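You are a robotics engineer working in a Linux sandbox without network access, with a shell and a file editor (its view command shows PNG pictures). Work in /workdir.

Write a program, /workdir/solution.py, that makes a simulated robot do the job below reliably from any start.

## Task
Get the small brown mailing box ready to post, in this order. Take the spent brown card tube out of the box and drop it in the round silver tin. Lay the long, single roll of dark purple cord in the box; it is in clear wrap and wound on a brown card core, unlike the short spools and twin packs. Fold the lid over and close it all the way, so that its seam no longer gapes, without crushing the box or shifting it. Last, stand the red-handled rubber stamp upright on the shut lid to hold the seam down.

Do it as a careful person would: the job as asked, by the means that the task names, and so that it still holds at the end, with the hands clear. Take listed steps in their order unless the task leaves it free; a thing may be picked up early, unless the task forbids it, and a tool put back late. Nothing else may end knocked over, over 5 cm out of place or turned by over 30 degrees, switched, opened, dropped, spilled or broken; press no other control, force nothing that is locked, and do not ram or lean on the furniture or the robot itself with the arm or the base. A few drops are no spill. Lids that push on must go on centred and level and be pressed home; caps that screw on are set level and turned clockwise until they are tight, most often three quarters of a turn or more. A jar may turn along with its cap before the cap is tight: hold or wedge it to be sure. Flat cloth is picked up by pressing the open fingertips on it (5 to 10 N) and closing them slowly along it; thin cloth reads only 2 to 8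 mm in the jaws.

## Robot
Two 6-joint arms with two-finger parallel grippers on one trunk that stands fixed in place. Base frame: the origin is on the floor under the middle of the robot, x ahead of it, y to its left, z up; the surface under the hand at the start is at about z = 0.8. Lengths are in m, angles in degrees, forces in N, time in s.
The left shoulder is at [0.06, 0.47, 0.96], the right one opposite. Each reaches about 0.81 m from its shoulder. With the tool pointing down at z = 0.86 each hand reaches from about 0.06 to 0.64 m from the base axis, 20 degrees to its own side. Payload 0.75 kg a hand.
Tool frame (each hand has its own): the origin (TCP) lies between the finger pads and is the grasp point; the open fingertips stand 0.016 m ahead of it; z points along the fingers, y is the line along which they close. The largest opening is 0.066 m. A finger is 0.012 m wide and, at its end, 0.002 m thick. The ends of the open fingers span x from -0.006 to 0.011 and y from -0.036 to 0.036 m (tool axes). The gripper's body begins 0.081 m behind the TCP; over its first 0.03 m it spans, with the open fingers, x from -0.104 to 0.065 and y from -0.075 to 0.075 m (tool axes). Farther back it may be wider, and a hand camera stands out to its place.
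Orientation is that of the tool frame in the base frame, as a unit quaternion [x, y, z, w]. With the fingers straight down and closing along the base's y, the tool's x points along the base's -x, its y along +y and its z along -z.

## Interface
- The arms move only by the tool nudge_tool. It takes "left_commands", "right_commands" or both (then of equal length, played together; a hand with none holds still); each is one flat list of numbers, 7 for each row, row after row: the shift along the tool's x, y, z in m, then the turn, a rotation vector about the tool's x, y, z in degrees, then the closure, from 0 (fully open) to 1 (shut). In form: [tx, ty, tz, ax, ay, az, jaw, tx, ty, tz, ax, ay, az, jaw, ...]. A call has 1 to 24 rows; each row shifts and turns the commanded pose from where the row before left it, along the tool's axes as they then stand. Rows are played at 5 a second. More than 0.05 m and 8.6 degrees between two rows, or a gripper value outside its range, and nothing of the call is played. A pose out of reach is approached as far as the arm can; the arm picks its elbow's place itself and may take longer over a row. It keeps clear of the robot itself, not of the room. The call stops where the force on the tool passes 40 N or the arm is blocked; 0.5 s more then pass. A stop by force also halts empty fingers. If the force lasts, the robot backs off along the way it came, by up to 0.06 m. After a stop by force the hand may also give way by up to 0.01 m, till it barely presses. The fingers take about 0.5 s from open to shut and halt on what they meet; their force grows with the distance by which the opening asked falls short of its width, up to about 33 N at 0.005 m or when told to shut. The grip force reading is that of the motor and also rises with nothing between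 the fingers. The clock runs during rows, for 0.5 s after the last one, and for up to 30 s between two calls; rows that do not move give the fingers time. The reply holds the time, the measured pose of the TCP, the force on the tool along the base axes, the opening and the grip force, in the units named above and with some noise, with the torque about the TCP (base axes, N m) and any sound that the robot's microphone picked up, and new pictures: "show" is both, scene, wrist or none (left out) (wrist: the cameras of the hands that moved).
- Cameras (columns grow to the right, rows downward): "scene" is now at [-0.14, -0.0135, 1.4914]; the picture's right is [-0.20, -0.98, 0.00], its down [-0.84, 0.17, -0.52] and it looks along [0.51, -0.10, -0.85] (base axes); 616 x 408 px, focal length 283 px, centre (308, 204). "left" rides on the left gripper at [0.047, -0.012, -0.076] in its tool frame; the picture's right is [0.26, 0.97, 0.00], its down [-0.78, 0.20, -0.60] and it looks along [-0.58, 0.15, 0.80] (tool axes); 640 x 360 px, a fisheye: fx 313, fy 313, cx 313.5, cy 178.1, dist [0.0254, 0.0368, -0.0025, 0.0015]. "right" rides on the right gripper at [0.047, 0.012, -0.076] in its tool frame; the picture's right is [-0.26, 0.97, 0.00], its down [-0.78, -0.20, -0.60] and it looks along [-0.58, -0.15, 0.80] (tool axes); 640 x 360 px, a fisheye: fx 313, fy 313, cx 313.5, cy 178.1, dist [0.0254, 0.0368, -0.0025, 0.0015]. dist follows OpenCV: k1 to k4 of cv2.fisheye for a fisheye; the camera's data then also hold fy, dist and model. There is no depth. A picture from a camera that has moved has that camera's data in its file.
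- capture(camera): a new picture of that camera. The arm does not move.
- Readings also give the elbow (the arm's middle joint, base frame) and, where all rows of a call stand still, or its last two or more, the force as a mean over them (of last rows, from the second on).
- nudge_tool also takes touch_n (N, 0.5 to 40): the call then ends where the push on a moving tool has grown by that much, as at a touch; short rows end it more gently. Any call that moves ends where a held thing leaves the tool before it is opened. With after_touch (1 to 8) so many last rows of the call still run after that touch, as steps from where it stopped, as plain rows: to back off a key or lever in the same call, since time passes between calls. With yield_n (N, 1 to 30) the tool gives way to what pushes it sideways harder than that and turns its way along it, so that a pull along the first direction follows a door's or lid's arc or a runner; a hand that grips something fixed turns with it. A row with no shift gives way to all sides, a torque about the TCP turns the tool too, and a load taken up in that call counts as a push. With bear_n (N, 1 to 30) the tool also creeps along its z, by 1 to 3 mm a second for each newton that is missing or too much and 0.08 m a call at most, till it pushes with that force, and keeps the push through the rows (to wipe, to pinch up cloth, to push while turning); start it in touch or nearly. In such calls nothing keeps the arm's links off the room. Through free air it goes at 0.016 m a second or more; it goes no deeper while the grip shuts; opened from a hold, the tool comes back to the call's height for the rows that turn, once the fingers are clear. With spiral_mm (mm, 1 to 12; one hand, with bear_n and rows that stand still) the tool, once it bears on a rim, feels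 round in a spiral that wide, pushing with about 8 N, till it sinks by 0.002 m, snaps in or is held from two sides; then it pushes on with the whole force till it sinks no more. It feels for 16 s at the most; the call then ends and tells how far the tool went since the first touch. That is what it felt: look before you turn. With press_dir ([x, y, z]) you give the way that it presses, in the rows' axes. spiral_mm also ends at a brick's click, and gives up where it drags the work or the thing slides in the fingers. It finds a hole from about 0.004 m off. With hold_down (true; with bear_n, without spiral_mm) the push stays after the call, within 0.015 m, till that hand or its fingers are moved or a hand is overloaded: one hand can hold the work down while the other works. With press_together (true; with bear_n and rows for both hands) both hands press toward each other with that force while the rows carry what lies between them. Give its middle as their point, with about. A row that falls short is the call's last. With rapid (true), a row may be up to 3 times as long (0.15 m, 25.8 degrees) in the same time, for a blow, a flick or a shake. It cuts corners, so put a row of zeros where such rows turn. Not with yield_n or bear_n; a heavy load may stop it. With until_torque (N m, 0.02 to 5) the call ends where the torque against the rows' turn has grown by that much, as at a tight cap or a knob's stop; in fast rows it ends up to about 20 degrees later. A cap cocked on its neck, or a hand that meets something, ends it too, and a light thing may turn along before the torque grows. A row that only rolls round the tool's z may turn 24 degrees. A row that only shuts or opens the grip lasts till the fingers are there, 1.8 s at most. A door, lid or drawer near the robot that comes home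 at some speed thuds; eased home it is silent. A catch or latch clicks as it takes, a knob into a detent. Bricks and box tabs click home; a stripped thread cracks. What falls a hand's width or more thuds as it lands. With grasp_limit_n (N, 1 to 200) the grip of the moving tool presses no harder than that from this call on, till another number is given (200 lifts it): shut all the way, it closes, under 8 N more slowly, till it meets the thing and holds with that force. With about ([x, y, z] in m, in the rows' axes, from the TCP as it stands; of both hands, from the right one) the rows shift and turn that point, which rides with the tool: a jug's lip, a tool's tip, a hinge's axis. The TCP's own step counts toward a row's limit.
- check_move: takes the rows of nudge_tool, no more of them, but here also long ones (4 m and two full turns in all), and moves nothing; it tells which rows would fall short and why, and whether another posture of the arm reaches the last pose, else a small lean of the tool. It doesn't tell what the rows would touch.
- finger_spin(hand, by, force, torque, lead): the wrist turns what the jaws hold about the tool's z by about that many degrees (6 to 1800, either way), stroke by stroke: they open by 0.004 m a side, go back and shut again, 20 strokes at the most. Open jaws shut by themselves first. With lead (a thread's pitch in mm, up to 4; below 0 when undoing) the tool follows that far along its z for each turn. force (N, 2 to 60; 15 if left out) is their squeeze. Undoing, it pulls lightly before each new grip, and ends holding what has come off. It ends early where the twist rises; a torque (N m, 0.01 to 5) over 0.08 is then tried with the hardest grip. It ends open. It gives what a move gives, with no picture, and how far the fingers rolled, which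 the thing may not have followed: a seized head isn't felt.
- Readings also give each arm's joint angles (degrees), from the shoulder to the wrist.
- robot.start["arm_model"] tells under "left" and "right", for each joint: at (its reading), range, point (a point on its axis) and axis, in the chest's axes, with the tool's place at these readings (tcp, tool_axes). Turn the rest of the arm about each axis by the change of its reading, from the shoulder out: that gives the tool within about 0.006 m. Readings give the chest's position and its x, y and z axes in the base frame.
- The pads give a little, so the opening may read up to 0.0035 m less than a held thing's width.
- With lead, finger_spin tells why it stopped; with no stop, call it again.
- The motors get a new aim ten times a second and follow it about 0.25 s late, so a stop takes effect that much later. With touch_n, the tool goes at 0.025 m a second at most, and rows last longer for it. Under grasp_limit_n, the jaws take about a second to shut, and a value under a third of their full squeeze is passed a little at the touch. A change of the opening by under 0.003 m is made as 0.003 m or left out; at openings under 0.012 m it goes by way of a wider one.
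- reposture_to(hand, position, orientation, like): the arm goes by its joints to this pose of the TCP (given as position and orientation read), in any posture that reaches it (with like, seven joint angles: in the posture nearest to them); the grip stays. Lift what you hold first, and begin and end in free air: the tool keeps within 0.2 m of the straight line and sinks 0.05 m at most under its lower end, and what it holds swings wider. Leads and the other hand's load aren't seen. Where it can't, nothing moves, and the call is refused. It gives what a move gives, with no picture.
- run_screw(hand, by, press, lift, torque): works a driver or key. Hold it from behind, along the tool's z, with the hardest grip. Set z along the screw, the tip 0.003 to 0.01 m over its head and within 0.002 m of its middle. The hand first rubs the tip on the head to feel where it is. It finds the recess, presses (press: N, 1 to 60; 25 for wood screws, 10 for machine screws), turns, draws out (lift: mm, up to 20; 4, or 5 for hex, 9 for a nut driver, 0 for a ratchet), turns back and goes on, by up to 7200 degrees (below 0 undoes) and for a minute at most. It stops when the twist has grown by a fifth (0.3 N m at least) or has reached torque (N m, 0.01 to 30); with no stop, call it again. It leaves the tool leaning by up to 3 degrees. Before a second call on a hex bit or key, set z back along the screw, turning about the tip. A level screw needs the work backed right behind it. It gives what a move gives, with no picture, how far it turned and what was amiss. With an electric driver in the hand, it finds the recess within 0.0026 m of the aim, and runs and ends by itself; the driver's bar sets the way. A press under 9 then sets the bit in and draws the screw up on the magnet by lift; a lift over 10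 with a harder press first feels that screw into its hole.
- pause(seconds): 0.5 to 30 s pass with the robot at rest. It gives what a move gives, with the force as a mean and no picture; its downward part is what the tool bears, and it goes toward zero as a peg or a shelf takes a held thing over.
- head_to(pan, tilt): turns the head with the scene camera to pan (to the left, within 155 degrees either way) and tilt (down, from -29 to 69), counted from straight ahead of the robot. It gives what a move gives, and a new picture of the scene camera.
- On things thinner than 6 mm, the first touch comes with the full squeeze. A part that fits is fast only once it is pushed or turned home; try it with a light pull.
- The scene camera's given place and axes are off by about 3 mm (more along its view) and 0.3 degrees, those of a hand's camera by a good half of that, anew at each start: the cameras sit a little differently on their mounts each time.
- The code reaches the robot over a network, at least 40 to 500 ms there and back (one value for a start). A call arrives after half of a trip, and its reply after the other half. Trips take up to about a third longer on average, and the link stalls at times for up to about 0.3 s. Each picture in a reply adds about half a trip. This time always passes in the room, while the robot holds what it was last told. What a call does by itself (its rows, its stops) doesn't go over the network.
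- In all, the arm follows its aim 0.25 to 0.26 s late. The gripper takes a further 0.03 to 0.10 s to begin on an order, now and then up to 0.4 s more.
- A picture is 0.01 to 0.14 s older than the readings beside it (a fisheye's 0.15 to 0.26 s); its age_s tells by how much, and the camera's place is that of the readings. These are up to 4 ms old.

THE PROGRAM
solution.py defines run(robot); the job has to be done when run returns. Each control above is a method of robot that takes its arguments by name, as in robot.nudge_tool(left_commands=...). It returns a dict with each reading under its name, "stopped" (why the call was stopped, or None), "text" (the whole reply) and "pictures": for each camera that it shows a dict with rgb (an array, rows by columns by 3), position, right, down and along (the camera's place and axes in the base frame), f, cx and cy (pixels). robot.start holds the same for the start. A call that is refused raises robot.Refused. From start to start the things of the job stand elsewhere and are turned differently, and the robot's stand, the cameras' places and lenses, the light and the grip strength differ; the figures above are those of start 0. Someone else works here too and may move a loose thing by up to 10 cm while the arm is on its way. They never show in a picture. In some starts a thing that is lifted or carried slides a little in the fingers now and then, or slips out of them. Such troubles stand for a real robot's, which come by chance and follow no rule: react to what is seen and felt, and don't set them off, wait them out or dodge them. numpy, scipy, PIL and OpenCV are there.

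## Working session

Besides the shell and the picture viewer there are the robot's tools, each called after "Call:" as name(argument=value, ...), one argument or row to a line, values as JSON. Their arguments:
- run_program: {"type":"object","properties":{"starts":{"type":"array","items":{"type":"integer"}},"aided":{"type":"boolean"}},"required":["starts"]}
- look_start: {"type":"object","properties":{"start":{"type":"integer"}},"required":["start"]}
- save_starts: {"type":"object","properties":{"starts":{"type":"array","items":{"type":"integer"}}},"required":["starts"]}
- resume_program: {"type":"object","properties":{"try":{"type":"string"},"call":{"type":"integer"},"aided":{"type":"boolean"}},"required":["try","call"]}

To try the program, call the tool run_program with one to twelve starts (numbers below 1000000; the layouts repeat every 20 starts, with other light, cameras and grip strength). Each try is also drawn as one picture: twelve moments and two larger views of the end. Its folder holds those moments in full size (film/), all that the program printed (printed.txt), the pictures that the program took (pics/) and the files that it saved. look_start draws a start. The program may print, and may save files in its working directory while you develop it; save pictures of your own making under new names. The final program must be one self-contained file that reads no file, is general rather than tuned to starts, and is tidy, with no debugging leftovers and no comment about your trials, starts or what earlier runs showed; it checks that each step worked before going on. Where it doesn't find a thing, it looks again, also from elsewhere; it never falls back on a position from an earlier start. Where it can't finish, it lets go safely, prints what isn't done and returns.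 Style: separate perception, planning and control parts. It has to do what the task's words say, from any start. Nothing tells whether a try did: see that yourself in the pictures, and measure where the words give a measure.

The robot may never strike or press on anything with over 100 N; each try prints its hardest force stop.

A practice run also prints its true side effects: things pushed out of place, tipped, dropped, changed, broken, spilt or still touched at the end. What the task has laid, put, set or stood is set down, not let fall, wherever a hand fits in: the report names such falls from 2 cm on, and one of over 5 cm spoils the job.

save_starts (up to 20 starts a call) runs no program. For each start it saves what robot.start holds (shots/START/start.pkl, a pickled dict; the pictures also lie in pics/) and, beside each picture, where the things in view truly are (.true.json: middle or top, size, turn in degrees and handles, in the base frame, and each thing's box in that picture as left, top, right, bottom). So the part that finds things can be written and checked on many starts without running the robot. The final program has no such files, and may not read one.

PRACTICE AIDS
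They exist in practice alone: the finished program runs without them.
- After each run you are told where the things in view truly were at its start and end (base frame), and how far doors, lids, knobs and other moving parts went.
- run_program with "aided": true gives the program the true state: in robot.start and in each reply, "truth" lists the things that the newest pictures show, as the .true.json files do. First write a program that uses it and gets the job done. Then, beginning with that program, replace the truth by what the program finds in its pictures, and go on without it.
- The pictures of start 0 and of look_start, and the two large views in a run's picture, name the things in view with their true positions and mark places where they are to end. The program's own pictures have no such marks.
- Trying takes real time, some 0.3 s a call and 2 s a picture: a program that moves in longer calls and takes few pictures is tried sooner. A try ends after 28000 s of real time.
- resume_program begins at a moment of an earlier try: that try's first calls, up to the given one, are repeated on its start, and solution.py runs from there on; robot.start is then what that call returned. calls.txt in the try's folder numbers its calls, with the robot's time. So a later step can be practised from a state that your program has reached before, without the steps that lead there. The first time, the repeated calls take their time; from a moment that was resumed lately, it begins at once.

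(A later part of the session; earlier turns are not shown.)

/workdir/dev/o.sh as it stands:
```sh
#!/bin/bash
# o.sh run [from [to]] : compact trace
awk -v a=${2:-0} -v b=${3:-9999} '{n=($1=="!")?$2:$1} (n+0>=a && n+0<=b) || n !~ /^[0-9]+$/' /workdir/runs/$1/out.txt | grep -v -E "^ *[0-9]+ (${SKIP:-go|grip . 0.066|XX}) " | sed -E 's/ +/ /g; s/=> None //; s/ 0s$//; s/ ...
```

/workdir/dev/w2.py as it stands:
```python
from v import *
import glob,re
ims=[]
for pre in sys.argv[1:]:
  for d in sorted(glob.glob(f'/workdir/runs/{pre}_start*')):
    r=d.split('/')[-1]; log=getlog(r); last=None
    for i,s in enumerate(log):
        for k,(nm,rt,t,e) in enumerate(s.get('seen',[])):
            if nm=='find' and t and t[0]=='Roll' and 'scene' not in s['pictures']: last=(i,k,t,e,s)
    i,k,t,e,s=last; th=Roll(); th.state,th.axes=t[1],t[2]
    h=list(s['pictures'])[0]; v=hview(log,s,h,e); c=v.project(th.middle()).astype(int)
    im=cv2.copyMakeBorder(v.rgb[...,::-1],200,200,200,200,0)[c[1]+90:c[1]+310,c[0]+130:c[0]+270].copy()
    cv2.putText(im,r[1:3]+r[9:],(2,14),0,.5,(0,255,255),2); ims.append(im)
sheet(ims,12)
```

Call:
run_program(
  starts=[160,161,162,163,164,165,166,167,168,169,170,171],
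)

```text
start 160: the program ran to its end; ended at 226 s after 83 calls; force stops 0; side effects: none; picture: runs/026_start160/film.png
truly, at the start (base frame, m): spent card core middle [0.39, 0.0, 0.825], turned -90.0 degrees; scrap tin top [0.449, -0.274, 0.804], turned -103.0 degrees; wrapped purple cone middle [0.444, 0.176, 0.815], turned -90.0 degrees; mailing box top [0.39, 0.0, 0.804], turned 90.0 degrees; mailing box lid middle [0.318, 0.0, 0.901], turned to 110.0 degrees (shut 0.0, open 115.0); rubber stamp middle [0.276, -0.201, 0.839], turned -111.0 degrees; mailing box top top [0.314, 0.0, 0.905], turned 90.0 degrees; kraft mailing box middle [0.39, 0.0, 0.821], turned 90.0 degrees; scrap tin middle [0.449, -0.274, 0.825], turned -103.0 degrees; bench scale tare button middle [0.544, -0.255, 0.819], slid to -0.0 (shut 0.0, open 0.002); prussian blue cord spool middle [0.603, 0.118, 0.922], turned -90.0 degrees; whale-fall blue cord spool middle [0.603, 0.089, 0.922], turned -90.0 degrees; iceland blue cord spool middle [0.603, 0.148, 0.922], turned -90.0 degrees; navy twin pack middle [0.562, -0.06, 0.814], turned -93.0 degrees; jade blue cord spool middle [0.603, 0.059, 0.922], turned -90.0 degrees; wave blue cord spool middle [0.632, 0.118, 0.956], turned -90.0 degrees
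truly, at the end (base frame, m): spent card core middle [0.445, -0.277, 0.825], turned -176.0 degrees; scrap tin top [0.449, -0.274, 0.804], turned -103.0 degrees; mailing box top [0.392, -0.001, 0.804], turned 89.0 degrees; mailing box lid middle [0.401, -0.001, 0.842], turned to -0.0 degrees (shut 0.0, open 115.0); rubber stamp middle [0.411, 0.002, 0.883], turned -95.0 degrees; mailing box top top [0.407, -0.001, 0.844], turned 89.0 degrees; sponge middle [0.32, -0.6, 0.816]; scrap tin middle [0.449, -0.274, 0.825], turned -103.0 degrees; spray bottle trigger middle [0.388, -0.807, 1.025], turned to -0.0 degrees (shut 0.0, open 20.0); empty bobbin middle [0.535, 0.545, 0.822], turned 110.0 degrees; empty bobbin middle [0.525, 0.59, 0.822], turned 70.0 degrees; wrapped ivory spool middle [0.554, 0.444, 0.814], turned 46.0 degrees; wrapped coral spool middle [0.538, 0.336, 0.814], turned 72.0 degrees; wrapped lilac spool middle [0.527, 0.292, 0.814], turned 174.0 degrees; red cord sample sachet middle [0.55, -0.565, 0.801], turned -86.0 degrees; blue cord cone middle [0.605, 0.5, 0.862], turned -90.0 degrees
truly, parts that move: mailing box lid turns from 0 (shut) to 115 (open) degrees: 110 at the start, -0 to 110.3 on the way, -0 at the end; bench scale tare button slides from 0 (shut) to 2 (open) mm: -0 at the start, -0 to -0 on the way, -0 at the end; spray bottle trigger turns from 0 (shut) to 20 (open) degrees: -0 at the start, -0 to -0 on the way, -0 at the end
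The box is ready to post.

start 161: the program ran to its end; ended at 237 s after 83 calls; force stops 0; side effects: none; picture: runs/026_start161/film.png
truly, at the start (base frame, m): spent card core middle [0.39, 0.0, 0.825], turned -90.0 degrees; scrap tin top [0.327, -0.153, 0.804], turned 58.0 degrees; wrapped purple cone middle [0.444, 0.176, 0.815], turned -90.0 degrees; mailing box top [0.39, 0.0, 0.804], turned 90.0 degrees; mailing box lid middle [0.318, 0.0, 0.901], turned to 110.0 degrees (shut 0.0, open 115.0); rubber stamp middle [0.267, -0.297, 0.839], turned 113.0 degrees; mailing box top top [0.314, 0.0, 0.905], turned 90.0 degrees; scrap tin middle [0.327, -0.153, 0.825], turned 58.0 degrees; kraft mailing box middle [0.39, 0.0, 0.821], turned 90.0 degrees; bench scale tare button middle [0.544, -0.255, 0.819], slid to -0.0 (shut 0.0, open 0.002); navy twin pack middle [0.562, -0.06, 0.814], turned -93.0 degrees; whale-fall blue cord spool middle [0.603, 0.089, 0.922], turned -90.0 degrees; prussian blue cord spool middle [0.603, 0.118, 0.922], turned -90.0 degrees; jade blue cord spool middle [0.603, 0.059, 0.922], turned -90.0 degrees; iceland blue cord spool middle [0.603, 0.148, 0.922], turned -90.0 degrees; kraft sample tray middle [0.62, 0.08, 0.944], turned -90.0 degrees
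truly, at the end (base frame, m): spent card core middle [0.322, -0.156, 0.825], turned -166.0 degrees; scrap tin top [0.327, -0.153, 0.804], turned 58.0 degrees; wrapped purple cone middle [0.387, -0.012, 0.821], turned -177.0 degrees; mailing box top [0.391, 0.002, 0.804], turned 90.0 degrees; mailing box lid middle [0.4, 0.002, 0.842], turned to -0.0 degrees (shut 0.0, open 115.0); rubber stamp middle [0.41, 0.007, 0.883], turned 127.0 degrees; mailing box top top [0.406, 0.002, 0.844], turned 90.0 degrees; sponge middle [0.32, -0.6, 0.816]; spray bottle trigger middle [0.388, -0.807, 1.025], turned to -0.0 degrees (shut 0.0, open 20.0); scrap tin middle [0.327, -0.153, 0.825], turned 58.0 degrees; empty bobbin middle [0.525, 0.59, 0.822], turned 70.0 degrees; wrapped ivory spool middle [0.554, 0.443, 0.814], turned 46.0 degrees; wrapped coral spool middle [0.538, 0.336, 0.814], turned 72.0 degrees; wrapped lilac spool middle [0.527, 0.291, 0.814], turned 174.0 degrees; red cord sample sachet middle [0.55, -0.565, 0.801], turned -86.0 degrees; blue cord cone middle [0.605, 0.5, 0.862], turned -90.0 degrees
truly, parts that move: mailing box lid turns from 0 (shut) to 115 (open) degrees: 110 at the start, -0 to 110.1 on the way, -0 at the end; bench scale tare button slides from 0 (shut) to 2 (open) mm: -0 at the start, -0 to -0 on the way, -0 at the end; spray bottle trigger turns from 0 (shut) to 20 (open) degrees: -0 at the start, -0 to -0 on the way, -0 at the end
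! 57 None ['heard: thud']
The box is ready to post.

start 162: the program ran to its end; ended at 214 s after 80 calls; force stops 0; side effects: none; picture: runs/026_start162/film.png
truly, at the start (base frame, m): spent card core middle [0.39, 0.0, 0.825], turned -90.0 degrees; scrap tin top [0.303, -0.207, 0.804], turned -32.0 degrees; wrapped purple cone middle [0.444, 0.176, 0.815], turned -90.0 degrees; mailing box top [0.39, 0.0, 0.804], turned 90.0 degrees; mailing box lid middle [0.318, 0.0, 0.901], turned to 110.0 degrees (shut 0.0, open 115.0); rubber stamp middle [0.41, -0.277, 0.839], turned -136.0 degrees; mailing box top top [0.314, 0.0, 0.905], turned 90.0 degrees; scrap tin middle [0.303, -0.207, 0.825], turned -32.0 degrees; kraft mailing box middle [0.39, 0.0, 0.821], turned 90.0 degrees; bench scale tare button middle [0.544, -0.255, 0.819], slid to -0.0 (shut 0.0, open 0.002); whale-fall blue cord spool middle [0.603, 0.089, 0.922], turned -90.0 degrees; prussian blue cord spool middle [0.603, 0.118, 0.922], turned -90.0 degrees; navy twin pack middle [0.562, -0.06, 0.814], turned -93.0 degrees; jade blue cord spool middle [0.603, 0.059, 0.922], turned -90.0 degrees; iceland blue cord spool middle [0.603, 0.148, 0.922], turned -90.0 degrees; kraft sample tray middle [0.62, 0.08, 0.944], turned -90.0 degrees
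truly, at the end (base frame, m): spent card core middle [0.299, -0.213, 0.825], turned -166.0 degrees; scrap tin top [0.303, -0.207, 0.804], turned -32.0 degrees; mailing box lid middle [0.401, 0.0, 0.842], turned to -0.0 degrees (shut 0.0, open 115.0); rubber stamp middle [0.41, 0.003, 0.883], turned -105.0 degrees; mailing box top top [0.406, 0.0, 0.844], turned 90.0 degrees; sponge middle [0.32, -0.6, 0.816]; scrap tin middle [0.303, -0.207, 0.825], turned -32.0 degrees; spray bottle trigger middle [0.388, -0.807, 1.025], turned to -0.0 degrees (shut 0.0, open 20.0); empty bobbin middle [0.525, 0.59, 0.822], turned 70.0 degrees; wrapped ivory spool middle [0.554, 0.444, 0.814], turned 46.0 degrees; wrapped coral spool middle [0.538, 0.336, 0.814], turned 72.0 degrees; wrapped lilac spool middle [0.527, 0.292, 0.814], turned 174.0 degrees; red cord sample sachet middle [0.55, -0.565, 0.801], turned -86.0 degrees; blue cord cone middle [0.605, 0.5, 0.862], turned -90.0 degrees; blossom twin pack middle [0.585, 0.389, 0.814], turned -52.0 degrees; green cord sample sachet middle [0.54, -0.645, 0.801], turned -96.0 degrees
truly, parts that move: mailing box lid turns from 0 (shut) to 115 (open) degrees: 110 at the start, -0 to 111.6 on the way, -0 at the end; bench scale tare button slides from 0 (shut) to 2 (open) mm: -0 at the start, -0 to -0 on the way, -0 at the end; spray bottle trigger turns from 0 (shut) to 20 (open) degrees: -0 at the start, -0 to -0 on the way, -0 at the end
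The box is ready to post.

start 163: the program ran to its end; ended at 224 s after 89 calls; force stops 0; side effects: none; picture: runs/026_start163/film.png
truly, at the start (base frame, m): spent card core middle [0.39, 0.0, 0.825], turned -90.0 degrees; scrap tin top [0.453, -0.295, 0.804], turned -91.0 degrees; wrapped purple cone middle [0.444, 0.176, 0.815], turned -90.0 degrees; mailing box top [0.39, 0.0, 0.804], turned 90.0 degrees; mailing box lid middle [0.318, 0.0, 0.901], turned to 110.0 degrees (shut 0.0, open 115.0); rubber stamp middle [0.333, -0.304, 0.839], turned 86.0 degrees; mailing box top top [0.314, 0.0, 0.905], turned 90.0 degrees; scrap tin middle [0.453, -0.295, 0.825], turned -91.0 degrees; bench scale tare button middle [0.544, -0.255, 0.819], slid to -0.0 (shut 0.0, open 0.002); kraft mailing box middle [0.39, 0.0, 0.821], turned 90.0 degrees; prussian blue cord spool middle [0.603, 0.118, 0.922], turned -90.0 degrees; whale-fall blue cord spool middle [0.603, 0.089, 0.922], turned -90.0 degrees; iceland blue cord spool middle [0.603, 0.148, 0.922], turned -90.0 degrees; bench scale middle [0.63, -0.2, 0.809], turned -90.0 degrees; jade blue cord spool middle [0.603, 0.059, 0.922], turned -90.0 degrees; navy twin pack middle [0.562, -0.06, 0.814], turned -93.0 degrees
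truly, at the end (base frame, m): spent card core middle [0.443, -0.289, 0.825], turned 150.0 degrees; scrap tin top [0.453, -0.294, 0.804], turned -90.0 degrees; wrapped purple cone middle [0.388, -0.011, 0.818], turned -178.0 degrees; mailing box top [0.393, 0.001, 0.804], turned 90.0 degrees; mailing box lid middle [0.402, 0.001, 0.842], turned to -0.0 degrees (shut 0.0, open 115.0); rubber stamp middle [0.412, 0.004, 0.883], turned 117.0 degrees; mailing box top top [0.408, 0.001, 0.844], turned 90.0 degrees; sponge middle [0.32, -0.6, 0.816]; scrap tin middle [0.453, -0.294, 0.825], turned -90.0 degrees; empty bobbin middle [0.525, 0.59, 0.822], turned 70.0 degrees; wrapped ivory spool middle [0.554, 0.443, 0.814], turned 46.0 degrees; wrapped coral spool middle [0.538, 0.336, 0.814], turned 72.0 degrees; wrapped lilac spool middle [0.527, 0.291, 0.814], turned 174.0 degrees; red cord sample sachet middle [0.55, -0.565, 0.801], turned -86.0 degrees; blue cord cone middle [0.605, 0.5, 0.862], turned -90.0 degrees; blossom twin pack middle [0.585, 0.389, 0.814], turned -52.0 degrees
truly, parts that move: mailing box lid turns from 0 (shut) to 115 (open) degrees: 110 at the start, -0 to 111.5 on the way, -0 at the end; bench scale tare button slides from 0 (shut) to 2 (open) mm: -0 at the start, -0 to -0 on the way, -0 at the end; spray bottle trigger turns from 0 (shut) to 20 (open) degrees: -0 at the start, -0 to -0 on the way, -0 at the end; printer power switch turns from -12 (shut) to 12 (open) degrees: -12 at the start, -12 to -12 on the way, -12 at the end
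The box is ready to post.

start 164: the program ran to its end; ended at 429 s after 165 calls; force stops 0; side effects: none; picture: runs/026_start164/film.png
truly, at the start (base frame, m): spent card core middle [0.39, 0.0, 0.825], turned -90.0 degrees; scrap tin top [0.445, -0.243, 0.804], turned 166.0 degrees; wrapped purple cone middle [0.444, 0.176, 0.815], turned -90.0 degrees; mailing box top [0.39, 0.0, 0.804], turned 90.0 degrees; mailing box lid middle [0.318, 0.0, 0.901], turned to 110.0 degrees (shut 0.0, open 115.0); rubber stamp middle [0.368, -0.342, 0.839], turned -89.0 degrees; mailing box top top [0.314, 0.0, 0.905], turned 90.0 degrees; kraft mailing box middle [0.39, 0.0, 0.821], turned 90.0 degrees; scrap tin middle [0.445, -0.243, 0.825], turned 166.0 degrees; bench scale tare button middle [0.544, -0.255, 0.819], slid to -0.0 (shut 0.0, open 0.002); jade blue cord spool middle [0.603, 0.059, 0.922], turned -90.0 degrees; whale-fall blue cord spool middle [0.603, 0.089, 0.922], turned -90.0 degrees; prussian blue cord spool middle [0.603, 0.118, 0.922], turned -90.0 degrees; iceland blue cord spool middle [0.603, 0.148, 0.922], turned -90.0 degrees; kraft sample tray middle [0.62, 0.08, 0.944], turned -90.0 degrees; moonlight blue cord spool middle [0.632, 0.088, 0.956], turned -90.0 degrees
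truly, at the end (base frame, m): spent card core middle [0.439, -0.245, 0.825], turned 166.0 degrees; scrap tin top [0.445, -0.243, 0.804], turned 167.0 degrees; mailing box top [0.394, -0.003, 0.804], turned 90.0 degrees; mailing box lid middle [0.403, -0.003, 0.842], turned to -0.0 degrees (shut 0.0, open 115.0); rubber stamp middle [0.414, 0.0, 0.883], turned -58.0 degrees; mailing box top top [0.409, -0.003, 0.844], turned 90.0 degrees; sponge middle [0.32, -0.6, 0.816]; spray bottle trigger middle [0.388, -0.807, 1.025], turned to -0.0 degrees (shut 0.0, open 20.0); scrap tin middle [0.445, -0.243, 0.825], turned 167.0 degrees; wrapped ivory spool middle [0.554, 0.443, 0.814], turned 46.0 degrees; wrapped coral spool middle [0.538, 0.336, 0.814], turned 72.0 degrees; red cord sample sachet middle [0.55, -0.565, 0.801], turned -86.0 degrees; wrapped lilac spool middle [0.527, 0.291, 0.814], turned 174.0 degrees; blue cord cone middle [0.605, 0.5, 0.862], turned -90.0 degrees; green cord sample sachet middle [0.54, -0.645, 0.801], turned -96.0 degrees; blossom twin pack middle [0.585, 0.389, 0.814], turned -52.0 degrees
truly, parts that move: mailing box lid turns from 0 (shut) to 115 (open) degrees: 110 at the start, -0 to 111.4 on the way, -0 at the end; bench scale tare button slides from 0 (shut) to 2 (open) mm: -0 at the start, -0 to -0 on the way, -0 at the end; spray bottle trigger turns from 0 (shut) to 20 (open) degrees: -0 at the start, -0 to -0 on the way, -0 at the end; printer power switch turns from -12 (shut) to 12 (open) degrees: -12 at the start, -12 to -12 on the way, -12 at the end
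! 51 stopped in row 8 (left hand): the held thing left the tool; the commanded pose is now the measured one []
The box is ready to post.

start 165: the program ran to its end; ended at 267 s after 104 calls; force stops 0; side effects: none; picture: runs/026_start165/film.png
truly, at the start (base frame, m): spent card core middle [0.39, 0.1, 0.825], turned -90.0 degrees; scrap tin top [0.412, -0.088, 0.804], turned -139.0 degrees; wrapped purple cone middle [0.444, 0.276, 0.815], turned -90.0 degrees; mailing box top [0.39, 0.1, 0.804], turned 90.0 degrees; mailing box lid middle [0.318, 0.1, 0.901], turned to 110.0 degrees (shut 0.0, open 115.0); rubber stamp middle [0.3, -0.183, 0.839], turned 72.0 degrees; mailing box top top [0.314, 0.1, 0.905], turned 90.0 degrees; scrap tin middle [0.412, -0.088, 0.825], turned -139.0 degrees; kraft mailing box middle [0.39, 0.1, 0.821], turned 90.0 degrees; whale-fall blue cord spool middle [0.603, 0.189, 0.922], turned -90.0 degrees; prussian blue cord spool middle [0.603, 0.218, 0.922], turned -90.0 degrees; jade blue cord spool middle [0.603, 0.159, 0.922], turned -90.0 degrees; iceland blue cord spool middle [0.603, 0.248, 0.922], turned -90.0 degrees; bench scale tare button middle [0.544, -0.155, 0.819], slid to -0.0 (shut 0.0, open 0.002); moonlight blue cord spool middle [0.632, 0.188, 0.956], turned -90.0 degrees; wave blue cord spool middle [0.632, 0.218, 0.956], turned -90.0 degrees
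truly, at the end (base frame, m): spent card core middle [0.414, -0.092, 0.825], turned 169.0 degrees; scrap tin top [0.412, -0.088, 0.804], turned -139.0 degrees; mailing box top [0.394, 0.099, 0.804], turned 90.0 degrees; mailing box lid middle [0.403, 0.099, 0.842], turned to -0.0 degrees (shut 0.0, open 115.0); rubber stamp middle [0.41, 0.098, 0.883], turned 73.0 degrees; mailing box top top [0.409, 0.099, 0.844], turned 90.0 degrees; sponge middle [0.32, -0.5, 0.816]; spray bottle trigger middle [0.388, -0.707, 1.025], turned to -0.0 degrees (shut 0.0, open 20.0); spray bottle middle [0.42, -0.725, 0.935], turned -30.0 degrees; wrapped lilac spool middle [0.527, 0.391, 0.814], turned 174.0 degrees; wrapped coral spool middle [0.538, 0.436, 0.814], turned 72.0 degrees; red cord sample sachet middle [0.55, -0.465, 0.801], turned -86.0 degrees; green cord sample sachet middle [0.54, -0.545, 0.801], turned -96.0 degrees; wrapped ivory spool middle [0.554, 0.543, 0.814], turned 46.0 degrees; empty bobbin middle [0.535, 0.645, 0.822], turned 110.0 degrees; blossom twin pack middle [0.585, 0.489, 0.814], turned -52.0 degrees
truly, parts that move: mailing box lid turns from 0 (shut) to 115 (open) degrees: 110 at the start, -0 to 110.2 on the way, -0 at the end; bench scale tare button slides from 0 (shut) to 2 (open) mm: -0 at the start, -0 to -0 on the way, -0 at the end; spray bottle trigger turns from 0 (shut) to 20 (open) degrees: -0 at the start, -0 to -0 on the way, -0 at the end
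The box is ready to post.

start 166: the program ran to its end; ended at 240 s after 86 calls; force stops 0; side effects: none; picture: runs/026_start166/film.png
truly, at the start (base frame, m): spent card core middle [0.39, 0.0, 0.825], turned -90.0 degrees; scrap tin top [0.44, -0.137, 0.804], turned 20.0 degrees; wrapped purple cone middle [0.444, 0.176, 0.815], turned -90.0 degrees; mailing box top [0.39, 0.0, 0.804], turned 90.0 degrees; mailing box lid middle [0.318, 0.0, 0.901], turned to 110.0 degrees (shut 0.0, open 115.0); rubber stamp middle [0.296, -0.259, 0.839], turned -105.0 degrees; mailing box top top [0.314, 0.0, 0.905], turned 90.0 degrees; scrap tin middle [0.44, -0.137, 0.825], turned 20.0 degrees; kraft mailing box middle [0.39, 0.0, 0.821], turned 90.0 degrees; bench scale tare button middle [0.544, -0.255, 0.819], slid to -0.0 (shut 0.0, open 0.002); navy twin pack middle [0.562, -0.06, 0.814], turned -93.0 degrees; prussian blue cord spool middle [0.603, 0.118, 0.922], turned -90.0 degrees; whale-fall blue cord spool middle [0.603, 0.089, 0.922], turned -90.0 degrees; iceland blue cord spool middle [0.603, 0.148, 0.922], turned -90.0 degrees; jade blue cord spool middle [0.603, 0.059, 0.922], turned -90.0 degrees; wave blue cord spool middle [0.632, 0.118, 0.956], turned -90.0 degrees
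truly, at the end (base frame, m): spent card core middle [0.434, -0.143, 0.825], turned -166.0 degrees; scrap tin top [0.44, -0.137, 0.804], turned 20.0 degrees; wrapped purple cone middle [0.396, -0.013, 0.818], turned -176.0 degrees; mailing box top [0.39, 0.0, 0.804], turned 90.0 degrees; mailing box lid middle [0.399, 0.0, 0.842], turned to -0.0 degrees (shut 0.0, open 115.0); rubber stamp middle [0.41, 0.003, 0.883], turned -91.0 degrees; mailing box top top [0.405, 0.0, 0.844], turned 90.0 degrees; sponge middle [0.32, -0.6, 0.816]; wrapped ivory spool middle [0.554, 0.443, 0.814], turned 46.0 degrees; wrapped coral spool middle [0.538, 0.336, 0.814], turned 72.0 degrees; red cord sample sachet middle [0.55, -0.565, 0.801], turned -86.0 degrees; wrapped lilac spool middle [0.527, 0.291, 0.814], turned 174.0 degrees; blue cord cone middle [0.605, 0.5, 0.862], turned -90.0 degrees; green cord sample sachet middle [0.54, -0.645, 0.801], turned -96.0 degrees; bench scale tare button middle [0.544, -0.255, 0.819], slid to -0.0 (shut 0.0, open 0.002); blossom twin pack middle [0.585, 0.389, 0.814], turned -52.0 degrees
truly, parts that move: mailing box lid turns from 0 (shut) to 115 (open) degrees: 110 at the start, -0 to 110.1 on the way, -0 at the end; bench scale tare button slides from 0 (shut) to 2 (open) mm: -0 at the start, -0 to -0 on the way, -0 at the end; spray bottle trigger turns from 0 (shut) to 20 (open) degrees: -0 at the start, -0 to -0 on the way, -0 at the end
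The box is ready to post.

start 167: the program ran to its end; ended at 239 s after 86 calls; force stops 0; side effects: none; picture: runs/026_start167/film.png
truly, at the start (base frame, m): spent card core middle [0.39, 0.0, 0.825], turned -90.0 degrees; scrap tin top [0.407, -0.234, 0.804], turned 25.0 degrees; wrapped purple cone middle [0.444, 0.176, 0.815], turned -90.0 degrees; mailing box top [0.39, 0.0, 0.804], turned 90.0 degrees; mailing box lid middle [0.318, 0.0, 0.901], turned to 110.0 degrees (shut 0.0, open 115.0); rubber stamp middle [0.313, -0.305, 0.839], turned 134.0 degrees; mailing box top top [0.314, 0.0, 0.905], turned 90.0 degrees; scrap tin middle [0.407, -0.234, 0.825], turned 25.0 degrees; kraft mailing box middle [0.39, 0.0, 0.821], turned 90.0 degrees; bench scale tare button middle [0.544, -0.255, 0.819], slid to -0.0 (shut 0.0, open 0.002); whale-fall blue cord spool middle [0.603, 0.089, 0.922], turned -90.0 degrees; prussian blue cord spool middle [0.603, 0.118, 0.922], turned -90.0 degrees; jade blue cord spool middle [0.603, 0.059, 0.922], turned -90.0 degrees; iceland blue cord spool middle [0.603, 0.148, 0.922], turned -90.0 degrees; navy twin pack middle [0.562, -0.06, 0.814], turned -93.0 degrees; kraft sample tray middle [0.62, 0.08, 0.944], turned -90.0 degrees
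truly, at the end (base frame, m): spent card core middle [0.402, -0.236, 0.825], turned 179.0 degrees; scrap tin top [0.407, -0.234, 0.804], turned 25.0 degrees; wrapped purple cone middle [0.394, -0.004, 0.818], turned 179.0 degrees; mailing box top [0.393, 0.002, 0.804], turned 90.0 degrees; mailing box lid middle [0.402, 0.002, 0.842], turned to -0.0 degrees (shut 0.0, open 115.0); rubber stamp middle [0.411, 0.004, 0.883], turned 164.0 degrees; mailing box top top [0.408, 0.002, 0.844], turned 90.0 degrees; sponge middle [0.32, -0.6, 0.816]; scrap tin middle [0.407, -0.234, 0.825], turned 25.0 degrees; spray bottle trigger middle [0.388, -0.807, 1.025], turned to -0.0 degrees (shut 0.0, open 20.0); wrapped ivory spool middle [0.554, 0.444, 0.814], turned 46.0 degrees; wrapped coral spool middle [0.538, 0.336, 0.814], turned 72.0 degrees; wrapped lilac spool middle [0.527, 0.292, 0.814], turned 174.0 degrees; blue cord cone middle [0.605, 0.5, 0.862], turned -90.0 degrees; red cord sample sachet middle [0.55, -0.565, 0.801], turned -86.0 degrees; blossom twin pack middle [0.585, 0.389, 0.814], turned -52.0 degrees
truly, parts that move: mailing box lid turns from 0 (shut) to 115 (open) degrees: 110 at the start, -0 to 110.4 on the way, -0 at the end; bench scale tare button slides from 0 (shut) to 2 (open) mm: -0 at the start, -0 to -0 on the way, -0 at the end; spray bottle trigger turns from 0 (shut) to 20 (open) degrees: -0 at the start, -0 to -0 on the way, -0 at the end
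! 58 None ['heard: thud']
The box is ready to post.

start 168: the program ran to its end; ended at 220 s after 88 calls; force stops 0; side effects: none; picture: runs/026_start168/film.png
truly, at the start (base frame, m): spent card core middle [0.39, 0.1, 0.825], turned -90.0 degrees; scrap tin top [0.444, -0.169, 0.804], turned 177.0 degrees; wrapped purple cone middle [0.444, 0.276, 0.815], turned -90.0 degrees; mailing box top [0.39, 0.1, 0.804], turned 90.0 degrees; mailing box lid middle [0.318, 0.1, 0.901], turned to 110.0 degrees (shut 0.0, open 115.0); rubber stamp middle [0.266, -0.222, 0.839], turned 49.0 degrees; mailing box top top [0.314, 0.1, 0.905], turned 90.0 degrees; scrap tin middle [0.444, -0.169, 0.825], turned 177.0 degrees; kraft mailing box middle [0.39, 0.1, 0.821], turned 90.0 degrees; bench scale tare button middle [0.544, -0.155, 0.819], slid to -0.0 (shut 0.0, open 0.002); prussian blue cord spool middle [0.603, 0.218, 0.922], turned -90.0 degrees; whale-fall blue cord spool middle [0.603, 0.189, 0.922], turned -90.0 degrees; iceland blue cord spool middle [0.603, 0.248, 0.922], turned -90.0 degrees; jade blue cord spool middle [0.603, 0.159, 0.922], turned -90.0 degrees; wave blue cord spool middle [0.632, 0.218, 0.956], turned -90.0 degrees; moonlight blue cord spool middle [0.632, 0.188, 0.956], turned -90.0 degrees
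truly, at the end (base frame, m): spent card core middle [0.435, -0.176, 0.825], turned -151.0 degrees; mailing box top [0.393, 0.099, 0.804], turned 90.0 degrees; mailing box lid middle [0.402, 0.099, 0.842], turned to -0.0 degrees (shut 0.0, open 115.0); rubber stamp middle [0.413, 0.096, 0.883], turned -25.0 degrees; mailing box top top [0.408, 0.099, 0.844], turned 90.0 degrees; sponge middle [0.32, -0.5, 0.816]; spray bottle trigger middle [0.388, -0.707, 1.025], turned to -0.0 degrees (shut 0.0, open 20.0); spray bottle middle [0.42, -0.725, 0.935], turned -30.0 degrees; wrapped lilac spool middle [0.527, 0.392, 0.814], turned 174.0 degrees; wrapped coral spool middle [0.538, 0.436, 0.814], turned 72.0 degrees; red cord sample sachet middle [0.55, -0.465, 0.801], turned -86.0 degrees; green cord sample sachet middle [0.54, -0.545, 0.801], turned -96.0 degrees; wrapped ivory spool middle [0.554, 0.544, 0.814], turned 46.0 degrees; scrap tin middle [0.444, -0.169, 0.825], turned 177.0 degrees; empty bobbin middle [0.535, 0.645, 0.822], turned 110.0 degrees; blossom twin pack middle [0.585, 0.489, 0.814], turned -52.0 degrees
truly, parts that move: mailing box lid turns from 0 (shut) to 115 (open) degrees: 110 at the start, -0 to 110.2 on the way, -0 at the end; bench scale tare button slides from 0 (shut) to 2 (open) mm: -0 at the start, -0 to -0 on the way, -0 at the end; spray bottle trigger turns from 0 (shut) to 20 (open) degrees: -0 at the start, -0 to -0 on the way, -0 at the end
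The box is ready to post.

start 169: the program ran to its end; ended at 262 s after 86 calls; force stops 0; side effects: none; picture: runs/026_start169/film.png
truly, at the start (base frame, m): spent card core middle [0.39, 0.1, 0.825], turned -90.0 degrees; scrap tin top [0.448, -0.101, 0.804], turned 16.0 degrees; wrapped purple cone middle [0.444, 0.276, 0.815], turned -90.0 degrees; mailing box top [0.39, 0.1, 0.804], turned 90.0 degrees; mailing box lid middle [0.318, 0.1, 0.901], turned to 110.0 degrees (shut 0.0, open 115.0); rubber stamp middle [0.288, -0.133, 0.839], turned 130.0 degrees; mailing box top top [0.314, 0.1, 0.905], turned 90.0 degrees; kraft mailing box middle [0.39, 0.1, 0.821], turned 90.0 degrees; scrap tin middle [0.448, -0.101, 0.825], turned 16.0 degrees; jade blue cord spool middle [0.603, 0.159, 0.922], turned -90.0 degrees; whale-fall blue cord spool middle [0.603, 0.189, 0.922], turned -90.0 degrees; prussian blue cord spool middle [0.603, 0.218, 0.922], turned -90.0 degrees; iceland blue cord spool middle [0.603, 0.248, 0.922], turned -90.0 degrees; kraft sample tray middle [0.62, 0.18, 0.944], turned -90.0 degrees; moonlight blue cord spool middle [0.632, 0.188, 0.956], turned -90.0 degrees; wave blue cord spool middle [0.632, 0.218, 0.956], turned -90.0 degrees
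truly, at the end (base frame, m): spent card core middle [0.455, -0.095, 0.826], turned -141.0 degrees; scrap tin top [0.448, -0.101, 0.804], turned 16.0 degrees; mailing box top [0.392, 0.097, 0.804], turned 90.0 degrees; mailing box lid middle [0.401, 0.097, 0.842], turned to -0.0 degrees (shut 0.0, open 115.0); rubber stamp middle [0.413, 0.091, 0.883], turned 160.0 degrees; mailing box top top [0.407, 0.097, 0.844], turned 90.0 degrees; sponge middle [0.32, -0.5, 0.816]; spray bottle trigger middle [0.388, -0.707, 1.025], turned to -0.0 degrees (shut 0.0, open 20.0); spray bottle middle [0.42, -0.725, 0.935], turned -30.0 degrees; wrapped lilac spool middle [0.527, 0.391, 0.814], turned 174.0 degrees; wrapped coral spool middle [0.538, 0.436, 0.814], turned 72.0 degrees; red cord sample sachet middle [0.55, -0.465, 0.801], turned -86.0 degrees; green cord sample sachet middle [0.54, -0.545, 0.801], turned -96.0 degrees; wrapped ivory spool middle [0.554, 0.543, 0.814], turned 46.0 degrees; blossom twin pack middle [0.585, 0.489, 0.814], turned -52.0 degrees; yellow cord sample sachet middle [0.55, -0.625, 0.801], turned -81.0 degrees
truly, parts that move: mailing box lid turns from 0 (shut) to 115 (open) degrees: 110 at the start, -0 to 112.8 on the way, -0 at the end; bench scale tare button slides from 0 (shut) to 2 (open) mm: -0 at the start, -0 to -0 on the way, -0 at the end; spray bottle trigger turns from 0 (shut) to 20 (open) degrees: -0 at the start, -0 to -0 on the way, -0 at the end
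The box is ready to post.

start 170: the program ran to its end; ended at 273 s after 91 calls; force stops 0; side effects: none; picture: runs/026_start170/film.png
truly, at the start (base frame, m): spent card core middle [0.39, 0.1, 0.825], turned -90.0 degrees; scrap tin top [0.442, -0.182, 0.804], turned 84.0 degrees; wrapped purple cone middle [0.444, 0.276, 0.815], turned -90.0 degrees; mailing box top [0.39, 0.1, 0.804], turned 90.0 degrees; mailing box lid middle [0.318, 0.1, 0.901], turned to 110.0 degrees (shut 0.0, open 115.0); rubber stamp middle [0.381, -0.069, 0.839], turned 18.0 degrees; mailing box top top [0.314, 0.1, 0.905], turned 90.0 degrees; kraft mailing box middle [0.39, 0.1, 0.821], turned 90.0 degrees; prussian blue cord spool middle [0.603, 0.218, 0.922], turned -90.0 degrees; iceland blue cord spool middle [0.603, 0.248, 0.922], turned -90.0 degrees; whale-fall blue cord spool middle [0.603, 0.189, 0.922], turned -90.0 degrees; jade blue cord spool middle [0.603, 0.159, 0.922], turned -90.0 degrees; wave blue cord spool middle [0.632, 0.218, 0.956], turned -90.0 degrees; sea blue cord spool middle [0.632, 0.247, 0.956], turned -90.0 degrees; moonlight blue cord spool middle [0.632, 0.188, 0.956], turned -90.0 degrees; kraft sample tray middle [0.62, 0.18, 0.944], turned -90.0 degrees
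truly, at the end (base frame, m): spent card core middle [0.437, -0.184, 0.825], turned -150.0 degrees; mailing box top [0.39, 0.094, 0.804], turned 90.0 degrees; mailing box lid middle [0.399, 0.094, 0.842], turned to -0.0 degrees (shut 0.0, open 115.0); rubber stamp middle [0.412, 0.089, 0.883], turned 32.0 degrees; mailing box top top [0.405, 0.094, 0.844], turned 90.0 degrees; sponge middle [0.32, -0.5, 0.816]; spray bottle trigger middle [0.388, -0.707, 1.025], turned to -0.0 degrees (shut 0.0, open 20.0); spray bottle middle [0.42, -0.725, 0.935], turned -30.0 degrees; wrapped lilac spool middle [0.527, 0.392, 0.814], turned 174.0 degrees; wrapped coral spool middle [0.538, 0.436, 0.814], turned 72.0 degrees; red cord sample sachet middle [0.55, -0.465, 0.801], turned -86.0 degrees; green cord sample sachet middle [0.54, -0.545, 0.801], turned -96.0 degrees; scrap tin middle [0.442, -0.182, 0.825], turned 84.0 degrees; wrapped ivory spool middle [0.554, 0.544, 0.814], turned 46.0 degrees; empty bobbin middle [0.535, 0.645, 0.822], turned 110.0 degrees; yellow cord sample sachet middle [0.55, -0.625, 0.801], turned -81.0 degrees
truly, parts that move: mailing box lid turns from 0 (shut) to 115 (open) degrees: 110 at the start, -0 to 110.4 on the way, -0 at the end; bench scale tare button slides from 0 (shut) to 2 (open) mm: -0 at the start, -0 to -0 on the way, -0 at the end; spray bottle trigger turns from 0 (shut) to 20 (open) degrees: -0 at the start, -0 to -0 on the way, -0 at the end
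! 63 None ['heard: thud']
The box is ready to post.

start 171: the program ran to its end; ended at 236 s after 84 calls; force stops 0; side effects: none; picture: runs/026_start171/film.png
truly, at the start (base frame, m): spent card core middle [0.39, 0.0, 0.825], turned -90.0 degrees; scrap tin top [0.374, -0.141, 0.804], turned 151.0 degrees; wrapped purple cone middle [0.444, 0.176, 0.815], turned -90.0 degrees; mailing box top [0.39, 0.0, 0.804], turned 90.0 degrees; mailing box lid middle [0.318, 0.0, 0.901], turned to 110.0 degrees (shut 0.0, open 115.0); rubber stamp middle [0.259, -0.251, 0.839], turned -40.0 degrees; mailing box top top [0.314, 0.0, 0.905], turned 90.0 degrees; scrap tin middle [0.374, -0.141, 0.825], turned 151.0 degrees; kraft mailing box middle [0.39, 0.0, 0.821], turned 90.0 degrees; bench scale tare button middle [0.544, -0.255, 0.819], slid to -0.0 (shut 0.0, open 0.002); navy twin pack middle [0.562, -0.06, 0.814], turned -93.0 degrees; prussian blue cord spool middle [0.603, 0.118, 0.922], turned -90.0 degrees; whale-fall blue cord spool middle [0.603, 0.089, 0.922], turned -90.0 degrees; iceland blue cord spool middle [0.603, 0.148, 0.922], turned -90.0 degrees; jade blue cord spool middle [0.603, 0.059, 0.922], turned -90.0 degrees; slate twin pack middle [0.57, -0.014, 0.814], turned -110.0 degrees
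truly, at the end (base frame, m): spent card core middle [0.369, -0.147, 0.825], turned -165.0 degrees; scrap tin top [0.374, -0.141, 0.804], turned 151.0 degrees; mailing box lid middle [0.402, -0.002, 0.842], turned to -0.0 degrees (shut 0.0, open 115.0); rubber stamp middle [0.412, -0.001, 0.883], turned -25.0 degrees; mailing box top top [0.408, -0.002, 0.844], turned 90.0 degrees; sponge middle [0.32, -0.6, 0.816]; spray bottle trigger middle [0.388, -0.807, 1.025], turned to -0.0 degrees (shut 0.0, open 20.0); empty bobbin middle [0.535, 0.545, 0.822], turned 110.0 degrees; empty bobbin middle [0.525, 0.59, 0.822], turned 70.0 degrees; wrapped ivory spool middle [0.554, 0.443, 0.814], turned 46.0 degrees; scrap tin middle [0.374, -0.141, 0.825], turned 151.0 degrees; wrapped coral spool middle [0.538, 0.336, 0.814], turned 72.0 degrees; wrapped lilac spool middle [0.527, 0.291, 0.814], turned 174.0 degrees; red cord sample sachet middle [0.55, -0.565, 0.801], turned -86.0 degrees; blue cord cone middle [0.605, 0.5, 0.862], turned -90.0 degrees; blossom twin pack middle [0.585, 0.389, 0.814], turned -52.0 degrees
truly, parts that move: mailing box lid turns from 0 (shut) to 115 (open) degrees: 110 at the start, -0 to 110.4 on the way, -0 at the end; bench scale tare button slides from 0 (shut) to 2 (open) mm: -0 at the start, -0 to -0 on the way, -0 at the end; spray bottle trigger turns from 0 (shut) to 20 (open) degrees: -0 at the start, -0 to -0 on the way, -0 at the end
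The box is ready to post.
```

```bash
cd /workdir/dev; python3 w2.py 019 023 024 025 026; cd ..; SKIP='go|travel|settle|rise|bear_down|feel_floor|find_in_hand|has_moved|grip . .066|grip left 0.066' bash dev/o.sh 026_start164 28 140 | sed -E 's/ e\[[^]]*\]//; s/ [0-9]+s$//; s/ F\[.*//'
```

```text
 28 grip R .066 at [.4207 -.2505 .9369] w.066
 29 align => S(.82 Tin[.4353 -.2426 .8] z[0 0 1]) d[-1 -1 4]
 29 find => S(.92 Tube[.4293 -.2446 .8251] z[.01 -.01 1]) d[0 -0 -0]
 33 find => S(.87 Box[.3785 .0008] yaw .8 lid 111.3)
 33 align => S(.75 Box[.3788 .0007] yaw -.2 lid 109.5) d[-9 0 2]
 35 find => S(.81 Roll[.4251 .1678 .815] z[1 .01 -0]) d[0 -0 0]
 35 plan_move => T(10.6 L ([.424 .168 .82] <0,18,0>) -> ([.377 .003 .828] <-87,18,-8>) Box)
 37 align => S(.13 Roll[.4252 .1677 .815] z[1 .01 -0]) d[-2 4 -2]
 37 pick L Roll ([.424 .168 .82] <0,18,0>) 0 => False
 39 find => S(.42 Roll[.3898 .1402 .8153] z[-.97 .22 0]) d[-0 0 -0]
 41 find => S(.80 Roll[.3853 .1386 .8152] z[-1 .05 0])
 43 find => S(.78 Roll[.39 .1384 .8149] z[1 -.03 -0]) d[0 -0 0]
 43 plan_move => T(12.1 L ([.391 .138 .82] <-2,-14,0>) -> ([.379 .002 .827] <93,-14,8>) Box)
 45 align => S(.70 Roll[.3901 .1383 .8149] z[1 -.04 -0]) d[1 1 -3]
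 49 grip L 0 28.000 at [.3896 .14 .8168] w.043
 50 pick L Roll ([.391 .138 .82] <-2,-14,0>) 1 => True
! 51 stopped in row 8 (L hand): the held thing L the tool; the commanded pose is now the measured one []
 54 find => S(.97 Box[.3786 -.0014] yaw .1 lid 111.1)
 55 find => S(.92 Tin[.4348 -.2427 .8] z[0 0 1])
 55 note_slip L
 58 align => S(.82 Box[.3781 .0012] yaw 1.1 lid 106.3) d[-2 2 3]
 58 find => S(.36 Roll[.3926 .1011 .8152] z[.98 -.18 0]) d[-0 0 -1]
 60 find => S(.55 Roll[.3577 .0767 .8548] z[1 -.05 -.06])
 62 align => S(.75 Box[.3789 .0005] yaw .0 lid 108.3) d[-0 1 1]
 62 find => S(.83 Roll[.3915 .0877 .8194] z[1 -.04 -.03]) d[-0 -0 -0]
 62 plan_move => T(inf None None -> None Box)
 62 plan_nudge => (L ([.457 .073 .841] <-90,18,0>) [-.047 .013 0])
 63 grip L 0 at [.346 .1029 .9585] w.000
 65 align => S(.91 Roll[.3914 .0876 .8194] z[1 -.03 -.03]) d[-1 3 -1]
 70 nudge Roll => True
 74 align => S(.67 Box[.3782 .0013] yaw .4 lid 110.0) d[5 -1 -3]
 74 find => S(.89 Roll[.3764 .0916 .8152] z[1 -.08 0]) d[-0 0 -0]
 74 plan_move => T(inf None None -> None Box)
 74 plan_nudge => (L ([.368 .082 .835] <-60,34,-24>) [.018 .031 0])
 75 grip L 0 at [.3769 .0152 .9621] w.000
 78 align => S(.90 Roll[.3762 .092 .8152] z[1 -.08 0]) d[4 -2 0]
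 82 nudge Roll => True
 86 align => S(.85 Box[.3785 .0007] yaw .7 lid 103.7) d[-3 4 0]
 86 find => S(.88 Roll[.3741 .1138 .8152] z[.97 -.23 -0]) d[-0 0 -0]
 86 plan_move => T(16.5 L ([.377 .12 .82] <-13,-14,0>) -> ([.379 .002 .827] <93,-14,8>) Box)
 87 grip L .054 at [.3851 .0243 .9587] w.054
 90 align => S(.87 Roll[.3744 .1133 .8152] z[.97 -.22 -0]) d[-6 9 0]
 90 pick L Roll ([.377 .12 .82] <-13,-14,0>) 0 => False
 93 find => S(.75 Roll[.3846 .1038 .8162] z[-.97 .19 .16]) d[0 -0 0]
 93 plan_move => T(21.0 L ([.368 .115 .823] <-11,2,-8>) -> ([.372 .02 .83] <-86,11,-16>) Box)
 94 grip L .054 at [.3602 .1193 .918] w.054
 96 align => S(.80 Roll[.3848 .1038 .8162] z[-.97 .2 .16]) d[-1 -2 1]
 100 grip L 0 28.000 at [.3686 .1148 .8207] w.031
 101 pick L Roll ([.368 .115 .823] <-11,2,-8>) 1 => True
 105 lower L ([.362 .158 .821] <-11,11,-7>) => True
 106 grip L .050 at [.3622 .1567 .8237] w.050
 107 put L <-11,2,-7> => True
 107 put_aside L
 111 tip_over L
 113 find => S(.76 Roll[.3716 .1498 .8152] z[.99 -.11 0]) d[-0 -0 -0]
 113 plan_move => T(10.8 L ([.37 .15 .82] <-6,18,0>) -> ([.377 .003 .828] <-87,18,-8>) Box)
 115 align => S(1.00 Roll[.3718 .1499 .8152] z[.99 -.13 0]) d[-1 -3 1]
 119 grip L 0 28.000 at [.3736 .1464 .8184] w.043
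 120 pick L Roll ([.37 .15 .82] <-6,18,0>) 0 => True
 123 align => S(.00 Box[.3784 .001] yaw .7 lid 109.5) d[-1 2 -5]
 124 find => S(.87 Box[.3792 -.0029] yaw -.1 lid 111.6)
 126 align => S(.01 Box[.3792 -.0029] yaw -.1 lid 109.5) d[-0 2 -5]
 127 find => S(.93 Box[.3795 -.0031] yaw -.1 lid 111.2)
 129 lower L ([.38 -.005 .828] <-88,19,-8>) => True
 130 grip L .050 at [.3798 -.0054 .8293] w.050
 131 put L <-87,18,-8> => True
 134 align => S(.95 Box[.3796 -.0034] yaw -.3 lid 111.3) d[-2 -1 -2]
 134 find => S(.76 Roll[.3764 -.0119 .819] z[.06 1 0]) d[0 -0 0]
 135 grip L 0 5 at [.3752 .055 .9541] w.000
The box is ready to post.
```

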